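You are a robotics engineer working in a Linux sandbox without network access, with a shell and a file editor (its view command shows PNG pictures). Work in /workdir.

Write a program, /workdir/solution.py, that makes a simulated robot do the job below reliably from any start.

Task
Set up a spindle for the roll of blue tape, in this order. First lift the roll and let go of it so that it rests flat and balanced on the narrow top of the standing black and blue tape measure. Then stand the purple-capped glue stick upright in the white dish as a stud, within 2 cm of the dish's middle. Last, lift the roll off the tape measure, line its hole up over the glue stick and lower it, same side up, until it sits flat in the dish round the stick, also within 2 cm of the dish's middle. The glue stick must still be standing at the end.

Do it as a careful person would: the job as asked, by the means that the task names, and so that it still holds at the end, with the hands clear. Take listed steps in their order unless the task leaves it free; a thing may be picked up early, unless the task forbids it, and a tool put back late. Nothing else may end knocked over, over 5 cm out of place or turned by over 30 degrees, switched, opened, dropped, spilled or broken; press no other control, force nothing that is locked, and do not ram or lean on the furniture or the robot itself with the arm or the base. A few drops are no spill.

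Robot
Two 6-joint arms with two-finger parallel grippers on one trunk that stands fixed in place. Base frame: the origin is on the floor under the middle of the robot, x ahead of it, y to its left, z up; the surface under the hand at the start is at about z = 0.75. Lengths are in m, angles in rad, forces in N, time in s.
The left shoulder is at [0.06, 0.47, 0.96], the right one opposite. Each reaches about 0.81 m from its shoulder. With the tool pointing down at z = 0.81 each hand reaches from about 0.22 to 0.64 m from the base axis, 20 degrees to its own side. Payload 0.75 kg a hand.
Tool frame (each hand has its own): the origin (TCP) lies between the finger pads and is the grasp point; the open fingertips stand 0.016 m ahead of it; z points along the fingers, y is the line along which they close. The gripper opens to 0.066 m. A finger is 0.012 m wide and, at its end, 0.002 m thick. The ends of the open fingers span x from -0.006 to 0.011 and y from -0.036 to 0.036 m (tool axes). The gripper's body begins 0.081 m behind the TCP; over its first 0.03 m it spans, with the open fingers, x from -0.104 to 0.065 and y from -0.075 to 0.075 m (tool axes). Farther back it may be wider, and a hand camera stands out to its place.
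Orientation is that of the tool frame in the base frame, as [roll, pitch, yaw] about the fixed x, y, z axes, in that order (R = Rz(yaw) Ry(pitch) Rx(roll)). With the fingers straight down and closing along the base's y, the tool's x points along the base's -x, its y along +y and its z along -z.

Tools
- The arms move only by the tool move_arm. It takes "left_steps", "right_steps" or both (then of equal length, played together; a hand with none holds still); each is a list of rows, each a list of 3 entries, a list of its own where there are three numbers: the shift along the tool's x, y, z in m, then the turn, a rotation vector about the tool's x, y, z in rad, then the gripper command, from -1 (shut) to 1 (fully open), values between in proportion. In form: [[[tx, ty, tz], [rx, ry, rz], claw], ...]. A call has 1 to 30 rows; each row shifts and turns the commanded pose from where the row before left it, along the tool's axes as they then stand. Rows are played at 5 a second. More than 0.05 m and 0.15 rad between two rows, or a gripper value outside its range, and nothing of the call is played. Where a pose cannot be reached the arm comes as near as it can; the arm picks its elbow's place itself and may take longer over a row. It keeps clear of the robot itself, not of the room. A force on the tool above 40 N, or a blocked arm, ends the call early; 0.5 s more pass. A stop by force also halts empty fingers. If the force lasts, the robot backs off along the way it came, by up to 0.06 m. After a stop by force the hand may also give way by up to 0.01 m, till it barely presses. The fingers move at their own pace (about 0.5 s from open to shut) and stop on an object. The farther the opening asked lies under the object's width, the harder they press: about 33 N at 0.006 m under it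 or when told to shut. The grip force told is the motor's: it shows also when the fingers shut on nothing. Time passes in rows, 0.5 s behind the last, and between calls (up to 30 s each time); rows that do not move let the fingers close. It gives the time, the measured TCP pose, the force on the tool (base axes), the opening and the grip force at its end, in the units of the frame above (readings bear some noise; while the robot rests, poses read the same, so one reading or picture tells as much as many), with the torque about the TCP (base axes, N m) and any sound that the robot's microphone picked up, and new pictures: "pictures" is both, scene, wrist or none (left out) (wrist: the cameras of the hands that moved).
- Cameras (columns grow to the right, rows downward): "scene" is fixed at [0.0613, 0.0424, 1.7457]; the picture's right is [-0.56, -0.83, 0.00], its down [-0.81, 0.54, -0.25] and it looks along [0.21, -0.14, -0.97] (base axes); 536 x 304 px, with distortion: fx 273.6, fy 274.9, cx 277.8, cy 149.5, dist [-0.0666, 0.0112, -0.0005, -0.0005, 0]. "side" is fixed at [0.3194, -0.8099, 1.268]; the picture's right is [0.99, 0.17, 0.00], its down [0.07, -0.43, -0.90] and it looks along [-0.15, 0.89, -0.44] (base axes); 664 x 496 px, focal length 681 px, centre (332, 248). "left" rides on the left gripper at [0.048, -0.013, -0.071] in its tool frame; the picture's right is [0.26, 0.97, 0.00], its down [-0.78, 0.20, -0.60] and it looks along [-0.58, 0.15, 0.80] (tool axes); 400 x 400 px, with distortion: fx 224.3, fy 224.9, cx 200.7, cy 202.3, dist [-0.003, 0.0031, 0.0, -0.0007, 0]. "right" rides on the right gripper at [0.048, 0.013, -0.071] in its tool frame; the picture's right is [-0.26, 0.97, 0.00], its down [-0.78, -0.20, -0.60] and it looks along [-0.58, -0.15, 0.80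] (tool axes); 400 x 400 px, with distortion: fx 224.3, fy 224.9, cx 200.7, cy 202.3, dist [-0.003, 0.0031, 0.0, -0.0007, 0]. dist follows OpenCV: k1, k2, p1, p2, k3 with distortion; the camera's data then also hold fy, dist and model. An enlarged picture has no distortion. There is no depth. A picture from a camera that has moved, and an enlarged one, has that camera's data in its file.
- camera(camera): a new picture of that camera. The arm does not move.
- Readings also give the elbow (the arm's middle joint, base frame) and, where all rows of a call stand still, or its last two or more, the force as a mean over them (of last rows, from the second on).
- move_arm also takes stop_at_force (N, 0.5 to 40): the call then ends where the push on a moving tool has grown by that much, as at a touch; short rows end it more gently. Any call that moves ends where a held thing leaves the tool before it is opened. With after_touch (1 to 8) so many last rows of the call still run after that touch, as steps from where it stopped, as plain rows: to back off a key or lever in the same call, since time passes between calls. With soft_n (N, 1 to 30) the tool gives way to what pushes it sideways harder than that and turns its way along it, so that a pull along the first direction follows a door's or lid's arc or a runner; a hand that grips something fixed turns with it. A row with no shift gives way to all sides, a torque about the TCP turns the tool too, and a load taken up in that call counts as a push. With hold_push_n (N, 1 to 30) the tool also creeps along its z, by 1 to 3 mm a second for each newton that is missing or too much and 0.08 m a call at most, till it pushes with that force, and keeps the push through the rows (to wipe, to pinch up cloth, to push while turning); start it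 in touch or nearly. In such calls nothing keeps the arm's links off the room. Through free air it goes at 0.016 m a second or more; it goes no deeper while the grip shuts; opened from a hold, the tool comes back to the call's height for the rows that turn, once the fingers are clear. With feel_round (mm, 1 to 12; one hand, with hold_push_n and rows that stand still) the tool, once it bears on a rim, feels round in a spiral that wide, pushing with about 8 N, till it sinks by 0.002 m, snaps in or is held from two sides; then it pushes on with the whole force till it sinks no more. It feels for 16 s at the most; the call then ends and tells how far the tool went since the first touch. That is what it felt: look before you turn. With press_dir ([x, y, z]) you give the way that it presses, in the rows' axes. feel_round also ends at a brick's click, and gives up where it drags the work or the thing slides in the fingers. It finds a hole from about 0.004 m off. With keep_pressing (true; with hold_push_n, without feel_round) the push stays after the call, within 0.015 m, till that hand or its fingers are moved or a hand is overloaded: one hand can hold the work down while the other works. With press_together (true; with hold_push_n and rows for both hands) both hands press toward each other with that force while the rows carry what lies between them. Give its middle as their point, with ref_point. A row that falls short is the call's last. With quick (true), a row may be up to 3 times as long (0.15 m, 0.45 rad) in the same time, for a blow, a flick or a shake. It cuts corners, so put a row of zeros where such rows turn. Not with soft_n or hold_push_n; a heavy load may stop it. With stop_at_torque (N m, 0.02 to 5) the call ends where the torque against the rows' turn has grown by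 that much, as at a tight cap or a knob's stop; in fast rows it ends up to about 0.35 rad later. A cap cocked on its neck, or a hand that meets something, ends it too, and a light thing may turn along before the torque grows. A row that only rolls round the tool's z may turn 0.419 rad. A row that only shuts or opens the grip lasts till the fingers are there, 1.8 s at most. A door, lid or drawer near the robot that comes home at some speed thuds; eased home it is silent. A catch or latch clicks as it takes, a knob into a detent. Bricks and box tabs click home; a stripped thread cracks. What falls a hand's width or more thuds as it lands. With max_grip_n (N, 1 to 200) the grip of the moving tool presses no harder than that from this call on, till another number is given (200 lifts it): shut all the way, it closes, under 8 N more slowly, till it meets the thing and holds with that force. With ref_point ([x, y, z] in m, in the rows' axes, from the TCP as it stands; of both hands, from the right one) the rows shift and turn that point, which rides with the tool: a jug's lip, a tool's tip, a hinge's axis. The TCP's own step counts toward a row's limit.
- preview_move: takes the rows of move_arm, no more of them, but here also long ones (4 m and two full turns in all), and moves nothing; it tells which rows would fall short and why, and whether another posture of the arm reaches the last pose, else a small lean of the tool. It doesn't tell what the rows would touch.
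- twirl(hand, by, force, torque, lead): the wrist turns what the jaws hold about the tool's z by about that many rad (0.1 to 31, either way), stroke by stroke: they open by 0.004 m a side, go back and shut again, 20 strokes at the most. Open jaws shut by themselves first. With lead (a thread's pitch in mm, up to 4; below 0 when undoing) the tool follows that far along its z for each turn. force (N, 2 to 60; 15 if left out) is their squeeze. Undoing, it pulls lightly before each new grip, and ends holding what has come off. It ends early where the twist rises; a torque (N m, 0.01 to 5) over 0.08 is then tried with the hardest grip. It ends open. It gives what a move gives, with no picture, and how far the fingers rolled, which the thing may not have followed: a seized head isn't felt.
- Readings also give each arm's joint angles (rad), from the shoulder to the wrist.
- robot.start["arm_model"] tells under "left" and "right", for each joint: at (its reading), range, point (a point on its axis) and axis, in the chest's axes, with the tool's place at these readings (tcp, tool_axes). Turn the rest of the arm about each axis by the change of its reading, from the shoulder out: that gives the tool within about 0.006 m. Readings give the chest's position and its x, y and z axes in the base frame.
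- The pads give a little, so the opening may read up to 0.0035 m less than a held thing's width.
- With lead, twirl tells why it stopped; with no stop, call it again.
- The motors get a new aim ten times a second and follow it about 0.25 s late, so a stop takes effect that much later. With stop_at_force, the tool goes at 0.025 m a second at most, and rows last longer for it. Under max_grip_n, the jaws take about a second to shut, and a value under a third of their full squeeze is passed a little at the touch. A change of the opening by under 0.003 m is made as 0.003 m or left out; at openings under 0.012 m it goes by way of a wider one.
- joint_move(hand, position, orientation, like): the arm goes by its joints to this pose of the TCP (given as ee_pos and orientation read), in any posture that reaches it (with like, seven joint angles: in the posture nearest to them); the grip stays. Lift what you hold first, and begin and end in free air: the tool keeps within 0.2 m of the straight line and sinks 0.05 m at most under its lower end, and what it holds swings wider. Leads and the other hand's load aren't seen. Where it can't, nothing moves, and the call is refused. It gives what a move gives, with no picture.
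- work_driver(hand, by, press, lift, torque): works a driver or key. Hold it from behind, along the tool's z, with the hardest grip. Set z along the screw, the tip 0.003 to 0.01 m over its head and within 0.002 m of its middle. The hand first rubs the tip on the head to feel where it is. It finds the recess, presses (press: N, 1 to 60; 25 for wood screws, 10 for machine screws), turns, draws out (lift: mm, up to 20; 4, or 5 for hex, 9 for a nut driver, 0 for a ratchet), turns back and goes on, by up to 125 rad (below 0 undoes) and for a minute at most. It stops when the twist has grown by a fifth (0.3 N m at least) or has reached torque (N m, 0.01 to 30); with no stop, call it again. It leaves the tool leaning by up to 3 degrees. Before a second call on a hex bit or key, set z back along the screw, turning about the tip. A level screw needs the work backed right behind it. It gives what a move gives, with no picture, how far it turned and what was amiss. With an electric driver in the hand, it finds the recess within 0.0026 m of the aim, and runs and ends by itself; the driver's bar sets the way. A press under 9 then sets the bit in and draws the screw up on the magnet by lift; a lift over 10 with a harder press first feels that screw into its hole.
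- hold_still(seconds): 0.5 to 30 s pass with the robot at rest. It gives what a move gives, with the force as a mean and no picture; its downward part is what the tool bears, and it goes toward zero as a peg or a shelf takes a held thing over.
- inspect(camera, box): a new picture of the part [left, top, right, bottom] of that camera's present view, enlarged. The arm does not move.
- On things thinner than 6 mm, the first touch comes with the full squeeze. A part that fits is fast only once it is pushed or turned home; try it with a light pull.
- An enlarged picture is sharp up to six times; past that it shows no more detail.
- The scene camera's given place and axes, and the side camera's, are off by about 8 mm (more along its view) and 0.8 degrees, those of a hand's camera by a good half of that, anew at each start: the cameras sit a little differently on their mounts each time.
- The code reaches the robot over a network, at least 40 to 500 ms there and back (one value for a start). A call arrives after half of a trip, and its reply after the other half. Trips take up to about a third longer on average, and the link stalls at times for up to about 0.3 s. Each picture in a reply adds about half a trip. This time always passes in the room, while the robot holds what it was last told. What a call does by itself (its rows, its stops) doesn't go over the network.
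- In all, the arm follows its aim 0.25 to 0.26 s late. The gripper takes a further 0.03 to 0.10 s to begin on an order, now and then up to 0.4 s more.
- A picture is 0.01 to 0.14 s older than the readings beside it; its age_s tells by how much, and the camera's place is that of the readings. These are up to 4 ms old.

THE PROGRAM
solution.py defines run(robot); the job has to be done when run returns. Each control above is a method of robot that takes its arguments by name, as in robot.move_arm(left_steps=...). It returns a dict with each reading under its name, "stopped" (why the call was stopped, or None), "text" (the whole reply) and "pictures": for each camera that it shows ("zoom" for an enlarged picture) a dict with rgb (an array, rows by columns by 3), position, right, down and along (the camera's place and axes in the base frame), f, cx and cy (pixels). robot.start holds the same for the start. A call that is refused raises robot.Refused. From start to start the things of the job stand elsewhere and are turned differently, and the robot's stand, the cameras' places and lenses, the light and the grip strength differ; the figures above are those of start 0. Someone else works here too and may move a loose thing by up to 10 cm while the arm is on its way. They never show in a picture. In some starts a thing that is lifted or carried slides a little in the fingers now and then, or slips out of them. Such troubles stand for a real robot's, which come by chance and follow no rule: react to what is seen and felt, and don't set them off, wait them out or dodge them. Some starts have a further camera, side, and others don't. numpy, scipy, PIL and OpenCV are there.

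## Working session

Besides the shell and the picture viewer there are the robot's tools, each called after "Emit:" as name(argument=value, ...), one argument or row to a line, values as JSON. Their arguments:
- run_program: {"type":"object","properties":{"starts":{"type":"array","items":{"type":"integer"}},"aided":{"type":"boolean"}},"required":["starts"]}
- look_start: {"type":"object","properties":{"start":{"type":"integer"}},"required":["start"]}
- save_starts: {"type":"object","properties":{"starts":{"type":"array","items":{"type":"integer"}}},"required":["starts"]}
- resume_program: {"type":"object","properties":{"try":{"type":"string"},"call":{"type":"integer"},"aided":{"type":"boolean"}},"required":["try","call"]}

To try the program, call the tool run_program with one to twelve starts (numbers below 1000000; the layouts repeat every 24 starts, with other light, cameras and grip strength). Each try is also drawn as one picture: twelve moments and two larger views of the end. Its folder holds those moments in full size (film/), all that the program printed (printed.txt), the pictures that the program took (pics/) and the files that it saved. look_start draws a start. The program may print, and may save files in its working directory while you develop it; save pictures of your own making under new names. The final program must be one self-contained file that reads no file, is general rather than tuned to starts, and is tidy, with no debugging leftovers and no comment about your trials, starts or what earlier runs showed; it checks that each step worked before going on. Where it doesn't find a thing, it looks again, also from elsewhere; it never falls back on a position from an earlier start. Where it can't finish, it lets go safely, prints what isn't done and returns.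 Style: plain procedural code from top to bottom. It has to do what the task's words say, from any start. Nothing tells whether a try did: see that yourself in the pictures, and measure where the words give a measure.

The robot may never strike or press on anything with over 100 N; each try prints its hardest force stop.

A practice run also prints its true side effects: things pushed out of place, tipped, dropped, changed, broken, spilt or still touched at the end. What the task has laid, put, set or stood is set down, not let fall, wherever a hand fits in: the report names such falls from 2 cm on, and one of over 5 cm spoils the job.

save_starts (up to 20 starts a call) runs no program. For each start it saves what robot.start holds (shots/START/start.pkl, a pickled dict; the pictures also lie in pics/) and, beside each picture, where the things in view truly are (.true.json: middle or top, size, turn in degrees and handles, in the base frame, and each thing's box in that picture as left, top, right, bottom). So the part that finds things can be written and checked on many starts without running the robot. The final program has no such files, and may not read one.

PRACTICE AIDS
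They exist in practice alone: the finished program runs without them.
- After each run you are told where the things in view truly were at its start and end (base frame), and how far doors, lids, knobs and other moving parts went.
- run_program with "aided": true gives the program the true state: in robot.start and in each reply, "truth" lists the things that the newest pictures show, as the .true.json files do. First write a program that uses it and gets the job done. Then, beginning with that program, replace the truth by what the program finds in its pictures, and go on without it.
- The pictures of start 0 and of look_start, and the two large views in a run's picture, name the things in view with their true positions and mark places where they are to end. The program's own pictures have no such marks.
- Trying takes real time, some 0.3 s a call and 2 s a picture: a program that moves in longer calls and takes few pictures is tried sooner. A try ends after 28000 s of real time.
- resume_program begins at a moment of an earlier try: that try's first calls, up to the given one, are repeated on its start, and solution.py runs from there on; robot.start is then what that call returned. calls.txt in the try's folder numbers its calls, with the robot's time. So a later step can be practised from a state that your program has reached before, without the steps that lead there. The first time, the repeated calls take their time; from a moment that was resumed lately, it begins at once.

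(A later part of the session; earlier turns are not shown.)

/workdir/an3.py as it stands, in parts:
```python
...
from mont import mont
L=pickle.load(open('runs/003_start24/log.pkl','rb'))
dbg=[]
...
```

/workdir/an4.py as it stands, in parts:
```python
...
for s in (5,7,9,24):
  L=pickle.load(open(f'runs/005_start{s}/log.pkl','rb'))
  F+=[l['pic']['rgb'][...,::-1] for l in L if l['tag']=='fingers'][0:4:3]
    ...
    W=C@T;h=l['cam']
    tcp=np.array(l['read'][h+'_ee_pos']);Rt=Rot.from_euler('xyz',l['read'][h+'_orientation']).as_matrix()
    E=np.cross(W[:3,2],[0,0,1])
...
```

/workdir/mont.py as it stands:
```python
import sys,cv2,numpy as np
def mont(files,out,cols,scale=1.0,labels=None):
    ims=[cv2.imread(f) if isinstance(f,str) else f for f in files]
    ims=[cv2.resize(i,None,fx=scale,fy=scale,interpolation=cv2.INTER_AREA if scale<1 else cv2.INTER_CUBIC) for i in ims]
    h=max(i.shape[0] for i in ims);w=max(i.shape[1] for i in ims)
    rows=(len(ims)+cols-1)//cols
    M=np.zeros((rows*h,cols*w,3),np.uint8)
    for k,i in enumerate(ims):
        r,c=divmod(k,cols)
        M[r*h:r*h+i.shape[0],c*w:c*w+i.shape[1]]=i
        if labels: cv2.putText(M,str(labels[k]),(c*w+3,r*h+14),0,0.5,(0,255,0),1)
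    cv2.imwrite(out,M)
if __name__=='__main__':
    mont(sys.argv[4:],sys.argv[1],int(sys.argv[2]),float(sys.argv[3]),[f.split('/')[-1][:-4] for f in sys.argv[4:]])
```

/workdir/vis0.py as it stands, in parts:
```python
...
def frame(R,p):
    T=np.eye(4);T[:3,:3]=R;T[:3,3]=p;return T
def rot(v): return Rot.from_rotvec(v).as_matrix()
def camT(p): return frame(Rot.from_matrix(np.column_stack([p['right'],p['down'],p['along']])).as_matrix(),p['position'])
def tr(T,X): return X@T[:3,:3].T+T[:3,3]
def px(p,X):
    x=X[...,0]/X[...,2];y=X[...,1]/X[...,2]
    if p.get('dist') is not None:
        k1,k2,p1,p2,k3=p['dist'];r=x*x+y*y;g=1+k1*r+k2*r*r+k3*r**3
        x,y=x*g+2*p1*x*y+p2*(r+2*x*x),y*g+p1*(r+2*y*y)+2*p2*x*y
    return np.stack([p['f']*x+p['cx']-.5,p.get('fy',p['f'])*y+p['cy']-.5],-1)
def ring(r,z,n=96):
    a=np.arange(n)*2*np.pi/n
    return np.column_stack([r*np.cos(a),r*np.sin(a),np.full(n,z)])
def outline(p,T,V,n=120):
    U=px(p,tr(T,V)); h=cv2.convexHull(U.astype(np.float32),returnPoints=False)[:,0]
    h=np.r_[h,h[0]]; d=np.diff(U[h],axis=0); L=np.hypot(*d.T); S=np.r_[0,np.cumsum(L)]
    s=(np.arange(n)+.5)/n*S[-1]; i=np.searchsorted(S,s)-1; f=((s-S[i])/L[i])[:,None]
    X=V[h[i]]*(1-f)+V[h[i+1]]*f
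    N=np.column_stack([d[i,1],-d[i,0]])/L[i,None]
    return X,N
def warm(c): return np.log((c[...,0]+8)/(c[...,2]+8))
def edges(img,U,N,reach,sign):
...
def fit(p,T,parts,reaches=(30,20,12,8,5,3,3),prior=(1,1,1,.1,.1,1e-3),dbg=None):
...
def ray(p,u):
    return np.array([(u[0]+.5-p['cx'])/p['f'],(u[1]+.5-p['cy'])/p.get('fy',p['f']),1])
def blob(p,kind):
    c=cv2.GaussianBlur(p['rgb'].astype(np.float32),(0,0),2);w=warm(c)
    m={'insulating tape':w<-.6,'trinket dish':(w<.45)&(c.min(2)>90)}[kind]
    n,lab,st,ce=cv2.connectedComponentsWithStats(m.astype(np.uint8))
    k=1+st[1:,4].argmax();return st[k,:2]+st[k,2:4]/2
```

Emit:
run_program(
  starts=[38,30,22],
  aided=true,
)

```text
start 38: the program ran to its end; ended at 0 s after 5 calls; force stops 0; side effects: none; picture: runs/006_start38/film.png
truly, at the start (base frame, m): insulating tape middle [0.311, 0.009, 0.759], turned 74.0 degrees; tape measure middle [0.433, 0.076, 0.783], turned -65.0 degrees; glue stick middle [0.425, -0.353, 0.798], turned -145.0 degrees; trinket dish middle [0.299, -0.238, 0.762], turned -50.0 degrees; scale hook middle [0.531, -0.033, 0.757], turned to -0.1 degrees (shut -100.0, open 100.0); spool of fishing line middle [0.365, -0.541, 0.76], turned -90.0 degrees; battery lid middle [0.6, -0.035, 0.778], turned to -0.0 degrees (shut 0.0, open 120.0); scale power button middle [0.648, -0.018, 0.78], slid to -0.0 (shut 0.0, open 0.002); scale zero button middle [0.648, -0.035, 0.78], slid to -0.0 (shut 0.0, open 0.002); scale unit button middle [0.648, -0.053, 0.78], slid to -0.0 (shut 0.0, open 0.002); treble hook middle [0.608, 0.146, 0.757], turned 175.0 degrees; fish scale middle [0.655, -0.035, 0.764], turned -91.0 degrees; treble hook middle [0.6, 0.196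, 0.757], turned 170.0 degrees; shad lure middle [0.634, 0.181, 0.757], turned -99.0 degrees; small link pack middle [0.667, 0.115, 0.754], turned -77.0 degrees
truly, at the end (base frame, m): insulating tape middle [0.311, 0.009, 0.759], turned 74.0 degrees; tape measure middle [0.433, 0.076, 0.783], turned -65.0 degrees; glue stick middle [0.425, -0.353, 0.798], turned -145.0 degrees; trinket dish middle [0.299, -0.238, 0.762], turned -50.0 degrees; scale hook middle [0.531, -0.033, 0.757], turned to -0.1 degrees (shut -100.0, open 100.0); battery lid middle [0.6, -0.035, 0.778], turned to -0.0 degrees (shut 0.0, open 120.0); spool of fishing line middle [0.365, -0.541, 0.76], turned -90.0 degrees; scale power button middle [0.648, -0.018, 0.78], slid to -0.0 (shut 0.0, open 0.002); scale zero button middle [0.648, -0.035, 0.78], slid to -0.0 (shut 0.0, open 0.002); scale unit button middle [0.648, -0.053, 0.78], slid to -0.0 (shut 0.0, open 0.002); treble hook middle [0.608, 0.146, 0.757], turned 175.0 degrees; fish scale middle [0.655, -0.035, 0.764], turned -91.0 degrees; treble hook middle [0.6, 0.196, 0.757], turned 170.0 degrees; shad lure middle [0.634, 0.181, 0.757], turned -99.0 degrees; small link pack middle [0.667, 0.115, 0.754], turned -77.0 degrees; link pack lid middle [0.703, 0.121, 0.76], turned to -0.0 degrees (shut 0.0, open 170.0)
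truly, parts that move: scale hook turns from -100 (shut) to 100 (open) degrees: -0.1 at the start, -0.1 to -0.1 on the way, -0.1 at the end; battery lid turns from 0 (shut) to 120 (open) degrees: -0 at the start, -0 to -0 on the way, -0 at the end; scale power button slides from 0 (shut) to 2 (open) mm: -0 at the start, -0 to -0 on the way, -0 at the end; scale zero button slides from 0 (shut) to 2 (open) mm: -0 at the start, -0 to -0 on the way, -0 at the end; scale unit button slides from 0 (shut) to 2 (open) mm: -0 at the start, -0 to -0 on the way, -0 at the end; link pack lid turns from 0 (shut) to 170 (open) degrees: -0 at the start, -0 to -0 on the way, -0 at the end

start 30: the program ran to its end; ended at 3 s after 5 calls; force stops 0; side effects: none; picture: runs/006_start30/film.png
truly, at the start (base frame, m): insulating tape middle [0.322, 0.044, 0.759], turned 57.0 degrees; tape measure middle [0.393, 0.168, 0.783], turned 41.0 degrees; glue stick middle [0.432, -0.271, 0.798], turned 153.0 degrees; trinket dish middle [0.45, 0.013, 0.762], turned -82.0 degrees; scale hook middle [0.531, -0.033, 0.757], turned to -0.1 degrees (shut -100.0, open 100.0); scale ring middle [0.557, -0.034, 0.764], turned to 15.1 degrees (shut -100.0, open 100.0); battery lid catch middle [0.586, -0.049, 0.778], turned to -0.0 degrees (shut 0.0, open 30.0); shad lure middle [0.634, 0.181, 0.757], turned -99.0 degrees; battery lid middle [0.6, -0.035, 0.778], turned to -0.0 degrees (shut 0.0, open 120.0); spool of fishing line middle [0.462, -0.41, 0.76], turned -90.0 degrees
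truly, at the end (base frame, m): insulating tape middle [0.322, 0.044, 0.759], turned 57.0 degrees; tape measure middle [0.393, 0.168, 0.783], turned 41.0 degrees; glue stick middle [0.432, -0.271, 0.798], turned 153.0 degrees; trinket dish middle [0.45, 0.013, 0.762], turned -82.0 degrees; scale hook middle [0.531, -0.033, 0.757], turned to -0.1 degrees (shut -100.0, open 100.0); scale ring middle [0.557, -0.034, 0.764], turned to 15.1 degrees (shut -100.0, open 100.0); battery lid catch middle [0.586, -0.049, 0.778], turned to -0.0 degrees (shut 0.0, open 30.0); shad lure middle [0.634, 0.181, 0.757], turned -99.0 degrees; battery lid middle [0.6, -0.035, 0.778], turned to -0.0 degrees (shut 0.0, open 120.0); spool of fishing line middle [0.462, -0.41, 0.76], turned -90.0 degrees
truly, parts that move: scale hook turns from -100 (shut) to 100 (open) degrees: -0.1 at the start, -0.1 to -0.1 on the way, -0.1 at the end; scale ring turns from -100 (shut) to 100 (open) degrees: 15.1 at the start, 15.1 to 15.1 on the way, 15.1 at the end; battery lid catch turns from 0 (shut) to 30 (open) degrees: -0 at the start, -0 to -0 on the way, -0 at the end; battery lid turns from 0 (shut) to 120 (open) degrees: -0 at the start, -0 to -0 on the way, -0 at the end; load stem slides from -1 (shut) to 6 (open) mm: -0 at the start, -0 to -0 on the way, -0 at the end

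start 22: the program ran to its end; ended at 2 s after 5 calls; force stops 0; side effects: none; picture: runs/006_start22/film.png
truly, at the start (base frame, m): insulating tape middle [0.308, -0.036, 0.759], turned 88.0 degrees; tape measure middle [0.297, 0.061, 0.783], turned 6.0 degrees; glue stick middle [0.391, -0.448, 0.798], turned 24.0 degrees; trinket dish middle [0.284, -0.357, 0.762], turned -111.0 degrees; scale hook middle [0.481, -0.033, 0.757], turned to -0.1 degrees (shut -100.0, open 100.0); spool of fishing line middle [0.315, -0.561, 0.76], turned -90.0 degrees; battery lid catch middle [0.536, -0.049, 0.778], turned to -0.0 degrees (shut 0.0, open 30.0); battery lid middle [0.55, -0.035, 0.778], turned to -0.0 degrees (shut 0.0, open 120.0); scale unit button middle [0.598, -0.053, 0.78], slid to -0.0 (shut 0.0, open 0.002); scale zero button middle [0.598, -0.035, 0.78], slid to -0.0 (shut 0.0, open 0.002); scale power button middle [0.598, -0.018, 0.78], slid to -0.0 (shut 0.0, open 0.002); fish scale middle [0.605, -0.035, 0.764], turned -91.0 degrees; treble hook middle [0.558, 0.146, 0.757], turned 175.0 degrees; pliers middle [0.692, -0.552, 0.758], turned -82.0 degrees; shad lure middle [0.584, 0.181, 0.757], turned -99.0 degrees; small link pack middle [0.617, 0.115, 0.754], turned -77.0 degrees
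truly, at the end (base frame, m): insulating tape middle [0.308, -0.036, 0.759], turned 88.0 degrees; tape measure middle [0.297, 0.061, 0.783], turned 6.0 degrees; glue stick middle [0.391, -0.448, 0.798], turned 24.0 degrees; trinket dish middle [0.284, -0.357, 0.762], turned -111.0 degrees; scale hook middle [0.481, -0.033, 0.757], turned to -0.1 degrees (shut -100.0, open 100.0); spool of fishing line middle [0.315, -0.561, 0.76], turned -90.0 degrees; battery lid catch middle [0.536, -0.049, 0.778], turned to -0.0 degrees (shut 0.0, open 30.0); battery lid middle [0.55, -0.035, 0.778], turned to -0.0 degrees (shut 0.0, open 120.0); scale unit button middle [0.598, -0.053, 0.78], slid to -0.0 (shut 0.0, open 0.002); scale zero button middle [0.598, -0.035, 0.78], slid to -0.0 (shut 0.0, open 0.002); scale power button middle [0.598, -0.018, 0.78], slid to -0.0 (shut 0.0, open 0.002); fish scale middle [0.605, -0.035, 0.764], turned -91.0 degrees; treble hook middle [0.558, 0.146, 0.757], turned 175.0 degrees; pliers middle [0.692, -0.552, 0.758], turned -82.0 degrees; shad lure middle [0.584, 0.181, 0.757], turned -99.0 degrees; small link pack middle [0.617, 0.115, 0.754], turned -77.0 degrees
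truly, parts that move: scale hook turns from -100 (shut) to 100 (open) degrees: -0.1 at the start, -0.1 to -0.1 on the way, -0.1 at the end; battery lid catch turns from 0 (shut) to 30 (open) degrees: -0 at the start, -0 to -0 on the way, -0 at the end; battery lid turns from 0 (shut) to 120 (open) degrees: -0 at the start, -0 to -0 on the way, -0 at the end; scale unit button slides from 0 (shut) to 2 (open) mm: -0 at the start, -0 to -0 on the way, -0 at the end; scale zero button slides from 0 (shut) to 2 (open) mm: -0 at the start, -0 to -0 on the way, -0 at the end; scale power button slides from 0 (shut) to 2 (open) mm: -0 at the start, -0 to -0 on the way, -0 at the end
```

```bash
cd /workdir; cat > an5.py <<'E'
from vis0 import *
import pickle
from mont import mont
out=[]
def rect(p,c,ax,off,half=0.055,S=4500):
    n=int(2*half*S);g=(np.arange(n)+.5)/S-half
    X=c+off+g[None,:,None]*ax-g[:,None,None]*np.array([0,0,1.])
    U=px(p,tr(np.linalg.inv(camT(p)),X)).astype(np.float32)
    im=cv2.remap(p['rgb'][...,::-1],U[...,0],U[...,1],cv2.INTER_CUBIC)
    im=(255*(im/255.)**.6).astype(np.uint8)
    for k in range(-5,6):
        v=int((k*.01+half)*S)
        for j in range(-5,6): cv2.drawMarker(im,(v,int((j*.01+half)*S)),(0,255,0),0,5)
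    return im
for s in (38,30):
    L=pickle.load(open(f'runs/006_start{s}/log.pkl','rb'))
    for l in L[1:3]:
        th=l['truth'][l['tag']];p=l['pic'];c=np.array(th['centre']);d=p['position']-c
        if l['tag']=='tape measure':
            a=np.radians(th['yaw']);ax=np.array([np.cos(a),np.sin(a),0]);n=np.array([-ax[1],ax[0],0]);off=n*np.sign(n@d)*.014
        else: ax=np.cross([0,0,1],d);ax/=np.linalg.norm(ax);off=0
        out.append(rect(p,c,ax,off,.065 if l['tag']!='tape measure' else .065))
mont([out[0],out[2],out[3]],'v/a.png',3,1)
E
python3 an5.py
```

```text
(no output)
```

View /workdir/v/a.png

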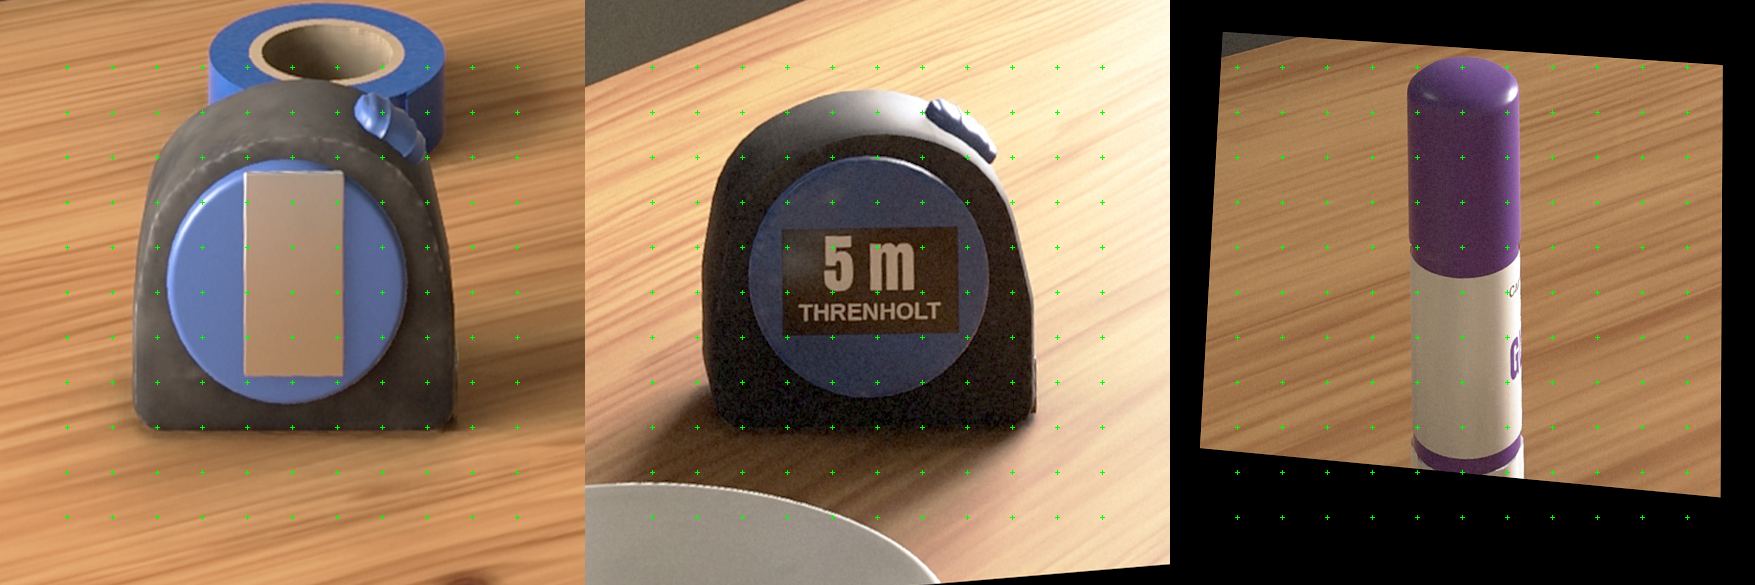

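```bash
cd /workdir; cat > shapefit.py <<'E'
from vis0 import *
import pickle,sys
from mont import mont
from scipy.optimize import least_squares
from scipy.sparse import lil_matrix
def outl(p,T,V,n):
    U=px(p,tr(T,V)); h=cv2.convexHull(U.astype(np.float32),returnPoints=False)[:,0]
    h=np.r_[h,h[0]]; d=np.diff(U[h],axis=0); L=np.hypot(*d.T); S=np.r_[0,np.cumsum(L)]
    s=(np.arange(n)+.5)/n*S[-1]; i=np.searchsorted(S,s)-1; f=((s-S[i])/L[i])[:,None]
    return h[i],h[i+1],f,np.column_stack([d[i,1],-d[i,0]])/L[i,None]
def joint(items,shape,th0,sig,rounds=3,reach=5,n=120,keep=None,pp=None):
    # items: list of [pic,T,extra]; shape(th,extra)->[(V,sign)]
    th=np.array(th0,float)
    for rd in range(rounds):
        C=[]
        for p,T,ex in items:
            img=p['rgb'].astype(np.float32);c=[]
            for j,(V,sign) in enumerate(shape(th,ex)):
                a,b,f,N=outl(p,T,V,n);X=V[a]*(1-f)+V[b]*f;U=px(p,tr(T,X));off,ok=edges(img,U,N,reach,sign)
                if keep: ok&=keep(j,X,N,T,U,p)
                c.append((a[ok],b[ok],f[ok],N[ok],(U+N*off[:,None])[ok]))
            C.append(c)
        def res1(k,th,d):
            p,T,ex=items[k];T=T@frame(rot(d[3:]),d[:3])
            return np.concatenate([((px(p,tr(T,V[a]*(1-f)+V[b]*f))-G)*N).sum(1) for (V,s),(a,b,f,N,G) in zip(shape(th,ex),C[k])])
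        for it in range(4):
            H=np.diag(1/np.array(sig)**2.);g=(th-th0)/np.array(sig)**2.;B=[];allr=[]
            for k in range(len(items)):
                z=np.zeros(6);r=res1(k,th,z);w=1/(1+(r/.7)**2)/2.**2;allr.append(r)
                Js=np.column_stack([(res1(k,th+e,z)-r)/1e-3 for e in np.eye(len(th))*1e-3])
                Jp=np.column_stack([(res1(k,th,e)-r)/1e-6 for e in np.eye(6)*1e-6])
                A=Jp.T@(Jp*w[:,None])+np.diag(1/np.array(pp or [.1,.1,.1,.1,.1,.01])**2);Ai=np.linalg.inv(A);M=Jp.T@(Js*w[:,None]);gp=Jp.T@(w*r)
                H+=Js.T@(Js*w[:,None])-M.T@Ai@M;g+=Js.T@(w*r)-M.T@Ai@gp;B.append((Ai,M,gp))
            dt=-np.linalg.solve(H,g);th=th+dt
            for itm,(Ai,M,gp) in zip(items,B):
                d=-Ai@(gp+M@dt);itm[1]=itm[1]@frame(rot(d[3:]),d[:3])
        print('round',rd,th.round(2),'med',np.median(np.abs(np.concatenate(allr))).round(3))
    print('sd',np.sqrt(np.diag(np.linalg.inv(H))).round(2))
    dbg=[]
    for (p,T,ex),c,r in zip(items,C,allr):
        im=(255*(p['rgb'][...,::-1]/255.)**.7).astype(np.uint8).copy()
        for g_,e in zip(np.concatenate([x[4] for x in c]),r): cv2.circle(im,tuple(np.round(g_).astype(int)),1,(0,255,0) if abs(e)<1 else (0,0,255),-1)
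        dbg.append(im)
    return th,dbg,allr
def logs(tag,runs=None,zoom=True):
    for s in runs or [f'005_start{s}' for s in (0,4,5,7,9,24)]+['003_start24']:
        for l in pickle.load(open(f'runs/{s}/log.pkl','rb')):
            if l['tag']==tag and (l['box'] is not None)==zoom and l['cam'] in('left','right'): yield s,l
def report(s,l,T,c):
    p=l['pic'];W=camT(p)@T;h=l['cam']
    tcp=np.array(l['read'][h+'_ee_pos']);Rt=Rot.from_euler('xyz',l['read'][h+'_orientation']).as_matrix()
    E=np.cross(W[:3,2],[0,0,1]);terr=c-rot(E)@(W[:3,3]-tcp)-tcp
    head=np.arctan2(-Rt[0,1],Rt[1,1]);H=rot([0,0,head])
    return f"{s[9:]:2} {h[0]} q {np.array(l['read'][h+'_joint angles'])[[0,1,3,5]].round(2)} err rtz {(H.T@terr*1e3).round(1)} E rt {np.degrees(H.T@E)[:2].round(1)}"
E
cat > sf_roll.py <<'E'
from shapefit import *
def shape(t,ex=None):
    t=t*1e-3
    return [(np.r_[ring(t[0],t[1]/2),ring(t[0],-t[1]/2)],1),(ring(t[2],t[1]/2+t[3]),-1)]
th0=np.array([31,19,20.4,0.]);items=[];meta=[]
for s,l in logs('insulating tape'):
    if s in('005_start0','005_start4'):continue
    p=l['pic'];c=np.array(l['truth'][l['tag']]['centre']);c[2]=.7595;T=np.linalg.inv(camT(p))@frame(np.eye(3),c)
    T[:3,3]=ray(p,blob(p,l['tag']))*T[2,3]
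    T,r,I=fit(p,T,shape(th0));items.append([p,T,None]);meta.append((s,l,c))
th,dbg,R=joint(items,shape,th0,[.02,.5,1,.3])
for (s,l,c),it,r in zip(meta,items,R): print(report(s,l,it[1],c),np.median(abs(r)).round(2),len(r))
E
python3 sf_roll.py
```

```text
round 0 [31.   18.92 20.41  0.06] med 0.097
round 1 [31.   18.92 20.41  0.07] med 0.097
round 2 [31.   18.92 20.41  0.07] med 0.097
sd [0.02 0.12 0.02 0.07]
5  l q [0.96 0.07 1.95 1.12] err rtz [4.3 3.6 0.8] E rt [ 1.5 -0.4] 0.11 240
5  l q [0.96 0.23 2.05 0.85] err rtz [3.7 3.5 0.9] E rt [ 1.3 -0.4] 0.09 240
5  l q [0.96 0.32 2.06 0.74] err rtz [3.5 3.6 1.3] E rt [ 1.2 -0.5] 0.09 240
5  l q [ 0.96 -0.23  2.37  0.54] err rtz [3.4 1.6 2.6] E rt [ 1.7 -0.5] 0.09 203
5  l q [0.96 0.03 2.43 0.22] err rtz [2.9 1.4 3. ] E rt [ 1.4 -0.5] 0.1 240
5  l q [0.96 0.18 2.44 0.06] err rtz [2.8 1.5 3.3] E rt [ 1.2 -0.5] 0.08 240
7  l q [0.86 0.5  1.29 1.33] err rtz [ 2.7 -0.9 -9.7] E rt [ 0.4 -0.4] 0.1 240
7  l q [0.87 0.6  1.4  1.11] err rtz [ 2.2 -0.6 -9.1] E rt [ 0.5 -0.3] 0.11 240
7  l q [0.87 0.67 1.43 1.02] err rtz [ 2.  -0.2 -9. ] E rt [ 0.6 -0.3] 0.13 240
7  l q [0.87 0.19 1.87 0.63] err rtz [ 5.7 -2.  -7.2] E rt [ 1.6 -0.5] 0.11 214
7  l q [0.87 0.37 1.9  0.4 ] err rtz [ 5.3 -0.6 -6.4] E rt [ 1.7 -0.3] 0.15 240
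7  l q [0.87 0.47 1.9  0.3 ] err rtz [ 5.1 -0.1 -6.2] E rt [ 1.6 -0.3] 0.14 240
7  r q [1.04 0.65 1.12 0.91] err rtz [-1.3 -3.7  4.6] E rt [ 2.5 -0.9] 0.07 218
7  r q [1.04 0.78 1.15 0.75] err rtz [-1.1 -5.1  5. ] E rt [ 2.4 -0.9] 0.09 240
7  r q [1.04 0.87 1.14 0.69] err rtz [11.8  3.6  5.8] E rt [-5.6  7.1] 1.81 146
9  l q [0.92 0.05 1.98 1.1 ] err rtz [ 5.7 -3.7  3.9] E rt [ 0.1 -1.3] 0.09 240
9  l q [0.92 0.2  2.08 0.84] err rtz [ 6.4 -4.9  3.9] E rt [ 0.1 -1.3] 0.08 240
9  l q [0.92 0.3  2.11 0.72] err rtz [ 6.5 -5.6  3.9] E rt [ 0.1 -1.3] 0.09 240
9  l q [ 0.92 -0.26  2.4   0.54] err rtz [ 5.1 -6.9  6.8] E rt [ 1.8 -1.3] 0.11 203
9  l q [0.92 0.   2.47 0.21] err rtz [ 5.7 -7.8  6.8] E rt [ 1.6 -1.3] 0.08 240
9  l q [0.92 0.17 2.47 0.05] err rtz [ 5.8 -8.3  6.4] E rt [ 1.3 -1.3] 0.07 240
24 l q [1.03 0.65 1.03 1.44] err rtz [-10.9   6.5   3.8] E rt [-2.   1.5] 0.08 240
24 l q [1.03 0.73 1.16 1.24] err rtz [-10.4   6.4   4. ] E rt [-1.8  1.5] 0.08 240
24 l q [1.03 0.8  1.18 1.16] err rtz [-10.3   6.7   4.2] E rt [-1.8  1.5] 0.1 240
24 l q [1.04 0.31 1.7  0.69] err rtz [-10.    8.4  -1.2] E rt [-1.   1.6] 0.1 240
24 l q [1.04 0.47 1.72 0.49] err rtz [-9.7  9.3 -1.1] E rt [-0.7  1.6] 0.08 240
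24 l q [1.03 0.56 1.72 0.4 ] err rtz [-9.9  9.7 -0.7] E rt [-0.6  1.5] 0.08 240
24 r q [1.04 0.69 0.96 1.48] err rtz [14.1 -2.8 -0.1] E rt [0.  4.9] 0.6 240
24 r q [1.04 0.76 1.12 1.25] err rtz [ 1.2  0.5 -2.4] E rt [-1.1  0. ] 0.1 240
24 r q [1.04 0.82 1.14 1.17] err rtz [ 1.3  0.5 -2. ] E rt [-1.1  0.1] 0.1 240
24 r q [1.05 0.33 1.67 0.7 ] err rtz [ 2.9  1.2 -1.9] E rt [-0.7  0.1] 0.1 235
24 r q [1.05 0.48 1.7  0.5 ] err rtz [ 2.9  1.8 -1.8] E rt [-0.6  0.1] 0.1 240
24 r q [1.05 0.58 1.7  0.42] err rtz [ 2.7  2.3 -1.7] E rt [-0.5  0.2] 0.09 240
24 l q [1.03 0.61 1.25 1.26] err rtz [-10.4   6.3   3.7] E rt [-1.8  1.6] 0.08 240
24 l q [1.03 0.72 1.24 1.18] err rtz [-10.2   6.3   4.3] E rt [-1.8  1.6] 0.08 240
```

```bash
cd /workdir; cat >> shapefit.py <<'E'
def sides(tag):
    for s in ['006_start38','006_start30','006_start22','003_start24']:
        for l in pickle.load(open(f'runs/{s}/log.pkl','rb')):
            if l['tag']==tag and l['cam']=='side': yield s,l
def slide(p,T,parts,R=90):
    img=cv2.GaussianBlur(p['rgb'].astype(np.float32),(0,0),2);w=np.clip(warm(img),-.3,1.0)
    best=[];z=T[2,3]
    g=np.stack(np.meshgrid(np.arange(-R,R+1,3),np.arange(-R,R+1,3)),-1).reshape(-1,1,2);sc=0
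    for V,sign in parts[:1]:
        X,N=outline(p,T,V,60);U=px(p,tr(T,X))
        f=lambda P:cv2.remap(w,P[...,0].astype(np.float32),P[...,1].astype(np.float32),cv2.INTER_LINEAR,borderMode=cv2.BORDER_REPLICATE)
        sc=sc+sign*(f(U+g+N*8)-f(U+g-N*8)).mean(1)
    T=T.copy();T[:2,3]+=g[np.argmax(sc),0]*z/p['f'];return T
E
cat > sf_dish.py <<'E'
from shapefit import *
def shape(t,ex=None):
    t=t*1e-3
    return [(np.r_[ring(t[0],.012),ring(.055,t[1]),ring(t[2],t[3]),ring(t[4],-.012),ring(t[5],-.005)],1)]
th0=np.array([54,10.8,54,9,36,43.]);items=[];meta=[]
for s,l in list(logs('trinket dish'))+list(sides('trinket dish')):
    p=l['pic'];c=np.array(l['truth'][l['tag']]['centre']);T=np.linalg.inv(camT(p))@frame(np.eye(3),c)
    T=slide(p,T,shape(th0))
    T,r,I=fit(p,T,shape(th0),prior=(1,1,1,.03,.03,1e-3));items.append([p,T,None]);meta.append((s,l,c))
th,dbg,R=joint(items,shape,th0,[1,1,1,1,3,3])
for (s,l,c),it,r in zip(meta,items,R):
    if l['cam']!='side':print(report(s,l,it[1],c),np.median(abs(r)).round(2),len(r))
E
cat > sf_stick.py <<'E'
from shapefit import *
def shape(t,ex=None):
    t=t*1e-3;n=48
    cap=np.r_[ring(t[1],.0485,n),ring(t[2],.0470,n),ring(t[3],.0452,n),ring(t[0],.042,n),ring(t[4],t[5],n)]
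    return [(np.r_[cap,ring(t[6],-.0485,n)],1),(cap,1)]
th0=np.array([12.3,8.5,11,12,12.3,9,12.]);items=[];meta=[]
for s,l in list(logs('glue stick'))+list(sides('glue stick')):
    p=l['pic'];c=np.array(l['truth'][l['tag']]['centre']);T=np.linalg.inv(camT(p))@frame(np.eye(3),c)
    T=slide(p,T,shape(th0)[::-1])
    T,r,I=fit(p,T,shape(th0),prior=(1,1,.1,.03,.03,1e-3));items.append([p,T,None]);meta.append((s,l,c))
th,dbg,R=joint(items,shape,th0,[.3,2,1,.5,.3,3,.5])
for (s,l,c),it,r in zip(meta,items,R):
    if l['cam']!='side':print(report(s,l,it[1],c),np.median(abs(r)).round(2),len(r))
mont(dbg[:-4:2][:15],'v/a.png',5,0.8)
E
python3 sf_dish.py; python3 sf_stick.py
```

```text
round 0 [54.07 10.76 53.8   9.32 35.25 42.26] med 0.193
round 1 [54.14 10.78 54.    9.   35.21 42.06] med 0.193
round 2 [54.16 10.7  53.77  9.1  34.97 41.83] med 0.193
sd [0.23 0.31 0.59 0.79 0.47 0.38]
0  r q [0.84 0.27 1.66 1.2 ] err rtz [-2.7 -5.8  5.5] E rt [ 1.3 -0. ] 0.3 120
0  r q [0.84 0.43 1.78 0.92] err rtz [-3.9  0.5  3.1] E rt [ 0.1 -0.6] 0.19 112
0  r q [ 0.84 -0.03  2.14  0.58] err rtz [-3.2 -1.7  4.2] E rt [0.7 0.2] 0.07 80
0  r q [0.84 0.24 2.19 0.24] err rtz [-5.7  2.6  1.1] E rt [ 0.3 -1.2] 0.44 120
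4  r q [ 0.28 -0.27  2.32  1.09] err rtz [ 2.1 12.2  1.5] E rt [-2.2  0.2] 0.28 120
4  r q [ 0.26 -0.02  2.47  0.68] err rtz [2.3 2.5 1.9] E rt [-1.3  0.6] 0.2 115
4  r q [ 0.28 -0.68  2.68  0.68] err rtz [4.  4.6 3.7] E rt [-0.1  1.2] 0.16 78
4  r q [ 0.29 -0.2   2.81  0.07] err rtz [ 0.7 -2.1  1.7] E rt [0.1 0.1] 0.24 98
5  l q [0.76 0.7  0.93 1.5 ] err rtz [ 3.6 12.3  2.7] E rt [-1.8 -0.6] 0.23 120
5  l q [0.76 0.8  1.09 1.24] err rtz [3.1 5.8 1.3] E rt [-0.5 -0.7] 0.22 113
5  l q [0.76 0.35 1.64 0.71] err rtz [0.1 2.7 4.1] E rt [ 1.1 -1. ] 0.21 78
5  l q [0.76 0.55 1.67 0.48] err rtz [1.6 2.7 2.9] E rt [ 0.7 -0.7] 0.2 104
7  r q [0.71 0.27 1.66 1.2 ] err rtz [-9.3 -3.2  2.7] E rt [ 3.9 -3.3] 0.28 120
7  r q [0.72 0.43 1.78 0.92] err rtz [-4.6 -2.4  2. ] E rt [ 3.2 -2.7] 0.18 113
7  r q [ 0.72 -0.03  2.15  0.56] err rtz [-6.8 -6.8  3.2] E rt [ 2.9 -1.9] 0.1 78
7  r q [0.72 0.24 2.2  0.24] err rtz [-5.3 -8.9  2.2] E rt [ 2.3 -2.3] 0.3 107
9  l q [1.12 0.65 1.04 1.44] err rtz [  2.8 -12.2   6. ] E rt [ 2.8 -2.6] 0.12 120
9  l q [1.12 0.75 1.21 1.18] err rtz [ 5.8 -7.6  4.6] E rt [ 1.6 -1.9] 0.12 113
9  l q [1.12 0.3  1.72 0.69] err rtz [  5.7 -11.1   9.1] E rt [ 3. -1.] 0.11 72
9  l q [1.12 0.5  1.75 0.44] err rtz [ 5.3 -9.   7.2] E rt [ 2.3 -1.5] 0.13 94
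9  r q [1.1  0.55 1.2  1.38] err rtz [13.   2.3 10.5] E rt [1.1 6.2] 0.17 119
9  r q [1.1  0.66 1.35 1.12] err rtz [ 2.4 -0.5  8. ] E rt [1.3 3.9] 0.16 112
9  r q [1.1  0.22 1.8  0.66] err rtz [-0.7 -4.4  8.4] E rt [1.8 2.7] 0.12 82
9  r q [1.1  0.44 1.83 0.4 ] err rtz [-1.2 -4.2  5.8] E rt [0.8 2.3] 0.18 96
24 r q [0.84 0.27 1.65 1.2 ] err rtz [ 1.6 -9.1  0. ] E rt [1.8 0.9] 0.24 120
24 r q [0.84 0.44 1.77 0.92] err rtz [-0.3 -1.9 -1.5] E rt [0.5 0.3] 0.15 114
24 r q [ 0.84 -0.03  2.14  0.57] err rtz [ 1.5 -4.2  0.6] E rt [0.9 0.7] 0.07 76
24 r q [0.84 0.24 2.19 0.24] err rtz [-0.5  0.3 -2.2] E rt [ 0.6 -0.4] 0.39 120
24 r q [0.85 0.2  1.72 1.21] err rtz [-0.6 -6.6  0.1] E rt [0.8 0.3] 0.27 120
round 0 [12.5   9.03 11.39 12.41 12.42 10.1  12.47] med 0.294
round 1 [12.45  8.97 11.37 12.41 12.47 10.32 12.41] med 0.275
round 2 [12.49  8.93 11.36 12.42 12.42 10.21 12.45] med 0.276
sd [0.09 0.28 0.12 0.09 0.07 0.21 0.08]
0  r q [ 0.73 -0.18  2.12  1.2 ] err rtz [-2.   0.7  0.8] E rt [-1.1 -0.4] 0.28 220
0  r q [ 0.72 -0.08  2.26  0.95] err rtz [-2.1  1.2  0.6] E rt [-1.  -0.4] 0.25 227
0  r q [ 0.72 -0.55  2.49  0.75] err rtz [-3.1  1.2 -0. ] E rt [-0.7 -0.5] 0.29 236
0  r q [ 0.72 -0.37  2.62  0.43] err rtz [-2.8  2.3  0.3] E rt [-0.5 -0.3] 0.28 240
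4  r q [0.18 0.06 1.86 1.22] err rtz [ 1.9 -0.4  0.1] E rt [1.9 0. ] 0.31 235
4  r q [0.18 0.15 1.97 1.01] err rtz [ 1.9 -0.6  0.3] E rt [1.7 0.1] 0.26 238
4  r q [ 0.18 -0.25  2.26  0.7 ] err rtz [ 1.6 -3.2  1. ] E rt [2.2 0.1] 0.25 240
4  r q [ 0.17 -0.09  2.35  0.42] err rtz [ 1.5 -4.1  0.9] E rt [1.9 0.1] 0.22 240
5  l q [1.27 0.65 1.01 1.04] err rtz [4.5 2.4 0.6] E rt [ 1.7 -0.3] 0.22 240
5  l q [1.27 0.75 1.05 0.89] err rtz [3.9 2.3 1.1] E rt [ 1.6 -0.3] 0.23 240
5  r q [1.03 0.05 1.84 1.24] err rtz [-5.7  6.5  0.3] E rt [ 0.3 -1.2] 0.38 237
5  r q [1.03 0.15 1.94 1.03] err rtz [-5.6  5.8 -0.7] E rt [ 0.2 -1.2] 0.3 236
5  r q [ 1.03 -0.25  2.26  0.69] err rtz [-5.8  4.2 -1. ] E rt [ 1.1 -1.3] 0.26 240
5  r q [ 1.03 -0.09  2.34  0.43] err rtz [-5.3  3.9 -1.5] E rt [ 1.  -1.2] 0.26 240
7  r q [ 0.33 -0.15  2.11  1.19] err rtz [-1.   1.   0.6] E rt [ 3.  -0.8] 0.31 227
7  r q [ 0.33 -0.07  2.24  0.96] err rtz [-0.8 -0.2  0.3] E rt [ 2.7 -0.8] 0.29 238
7  r q [ 0.32 -0.53  2.49  0.74] err rtz [-1.  -2.1  0.5] E rt [ 2.7 -0.8] 0.37 240
7  r q [ 0.31 -0.36  2.6   0.44] err rtz [-1.5 -4.8  1.1] E rt [ 2.2 -0.8] 0.28 240
9  r q [0.77 0.62 0.97 1.54] err rtz [ 0.3 -2.7  4.2] E rt [2.7 1.4] 0.27 238
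9  r q [0.77 0.66 1.12 1.35] err rtz [ 1.1 -2.1  4.1] E rt [2.7 1.5] 0.2 240
9  r q [0.77 0.27 1.65 0.79] err rtz [ 0.3 -3.8  2.7] E rt [2.  1.5] 0.21 240
9  r q [0.77 0.36 1.71 0.6 ] err rtz [ 0.2 -4.5  3.2] E rt [1.8 1.5] 0.27 240
24 r q [ 0.73 -0.18  2.13  1.19] err rtz [ 0.6 -1.4 -4.2] E rt [-1.   0.1] 0.32 219
24 r q [ 0.72 -0.09  2.26  0.95] err rtz [ 0.9 -0.8 -4. ] E rt [-0.9  0.1] 0.31 231
24 r q [ 0.71 -0.56  2.49  0.75] err rtz [ 1.2 -1.1 -3.1] E rt [-0.6 -0. ] 0.36 239
24 r q [ 0.71 -0.38  2.62  0.44] err rtz [ 1.7  0.3 -3. ] E rt [-0.4  0.1] 0.35 240
24 r q [ 0.73 -0.31  2.32  1.13] err rtz [ 0.1 -1.9 -3.8] E rt [-0.9 -0. ] 0.3 240
```

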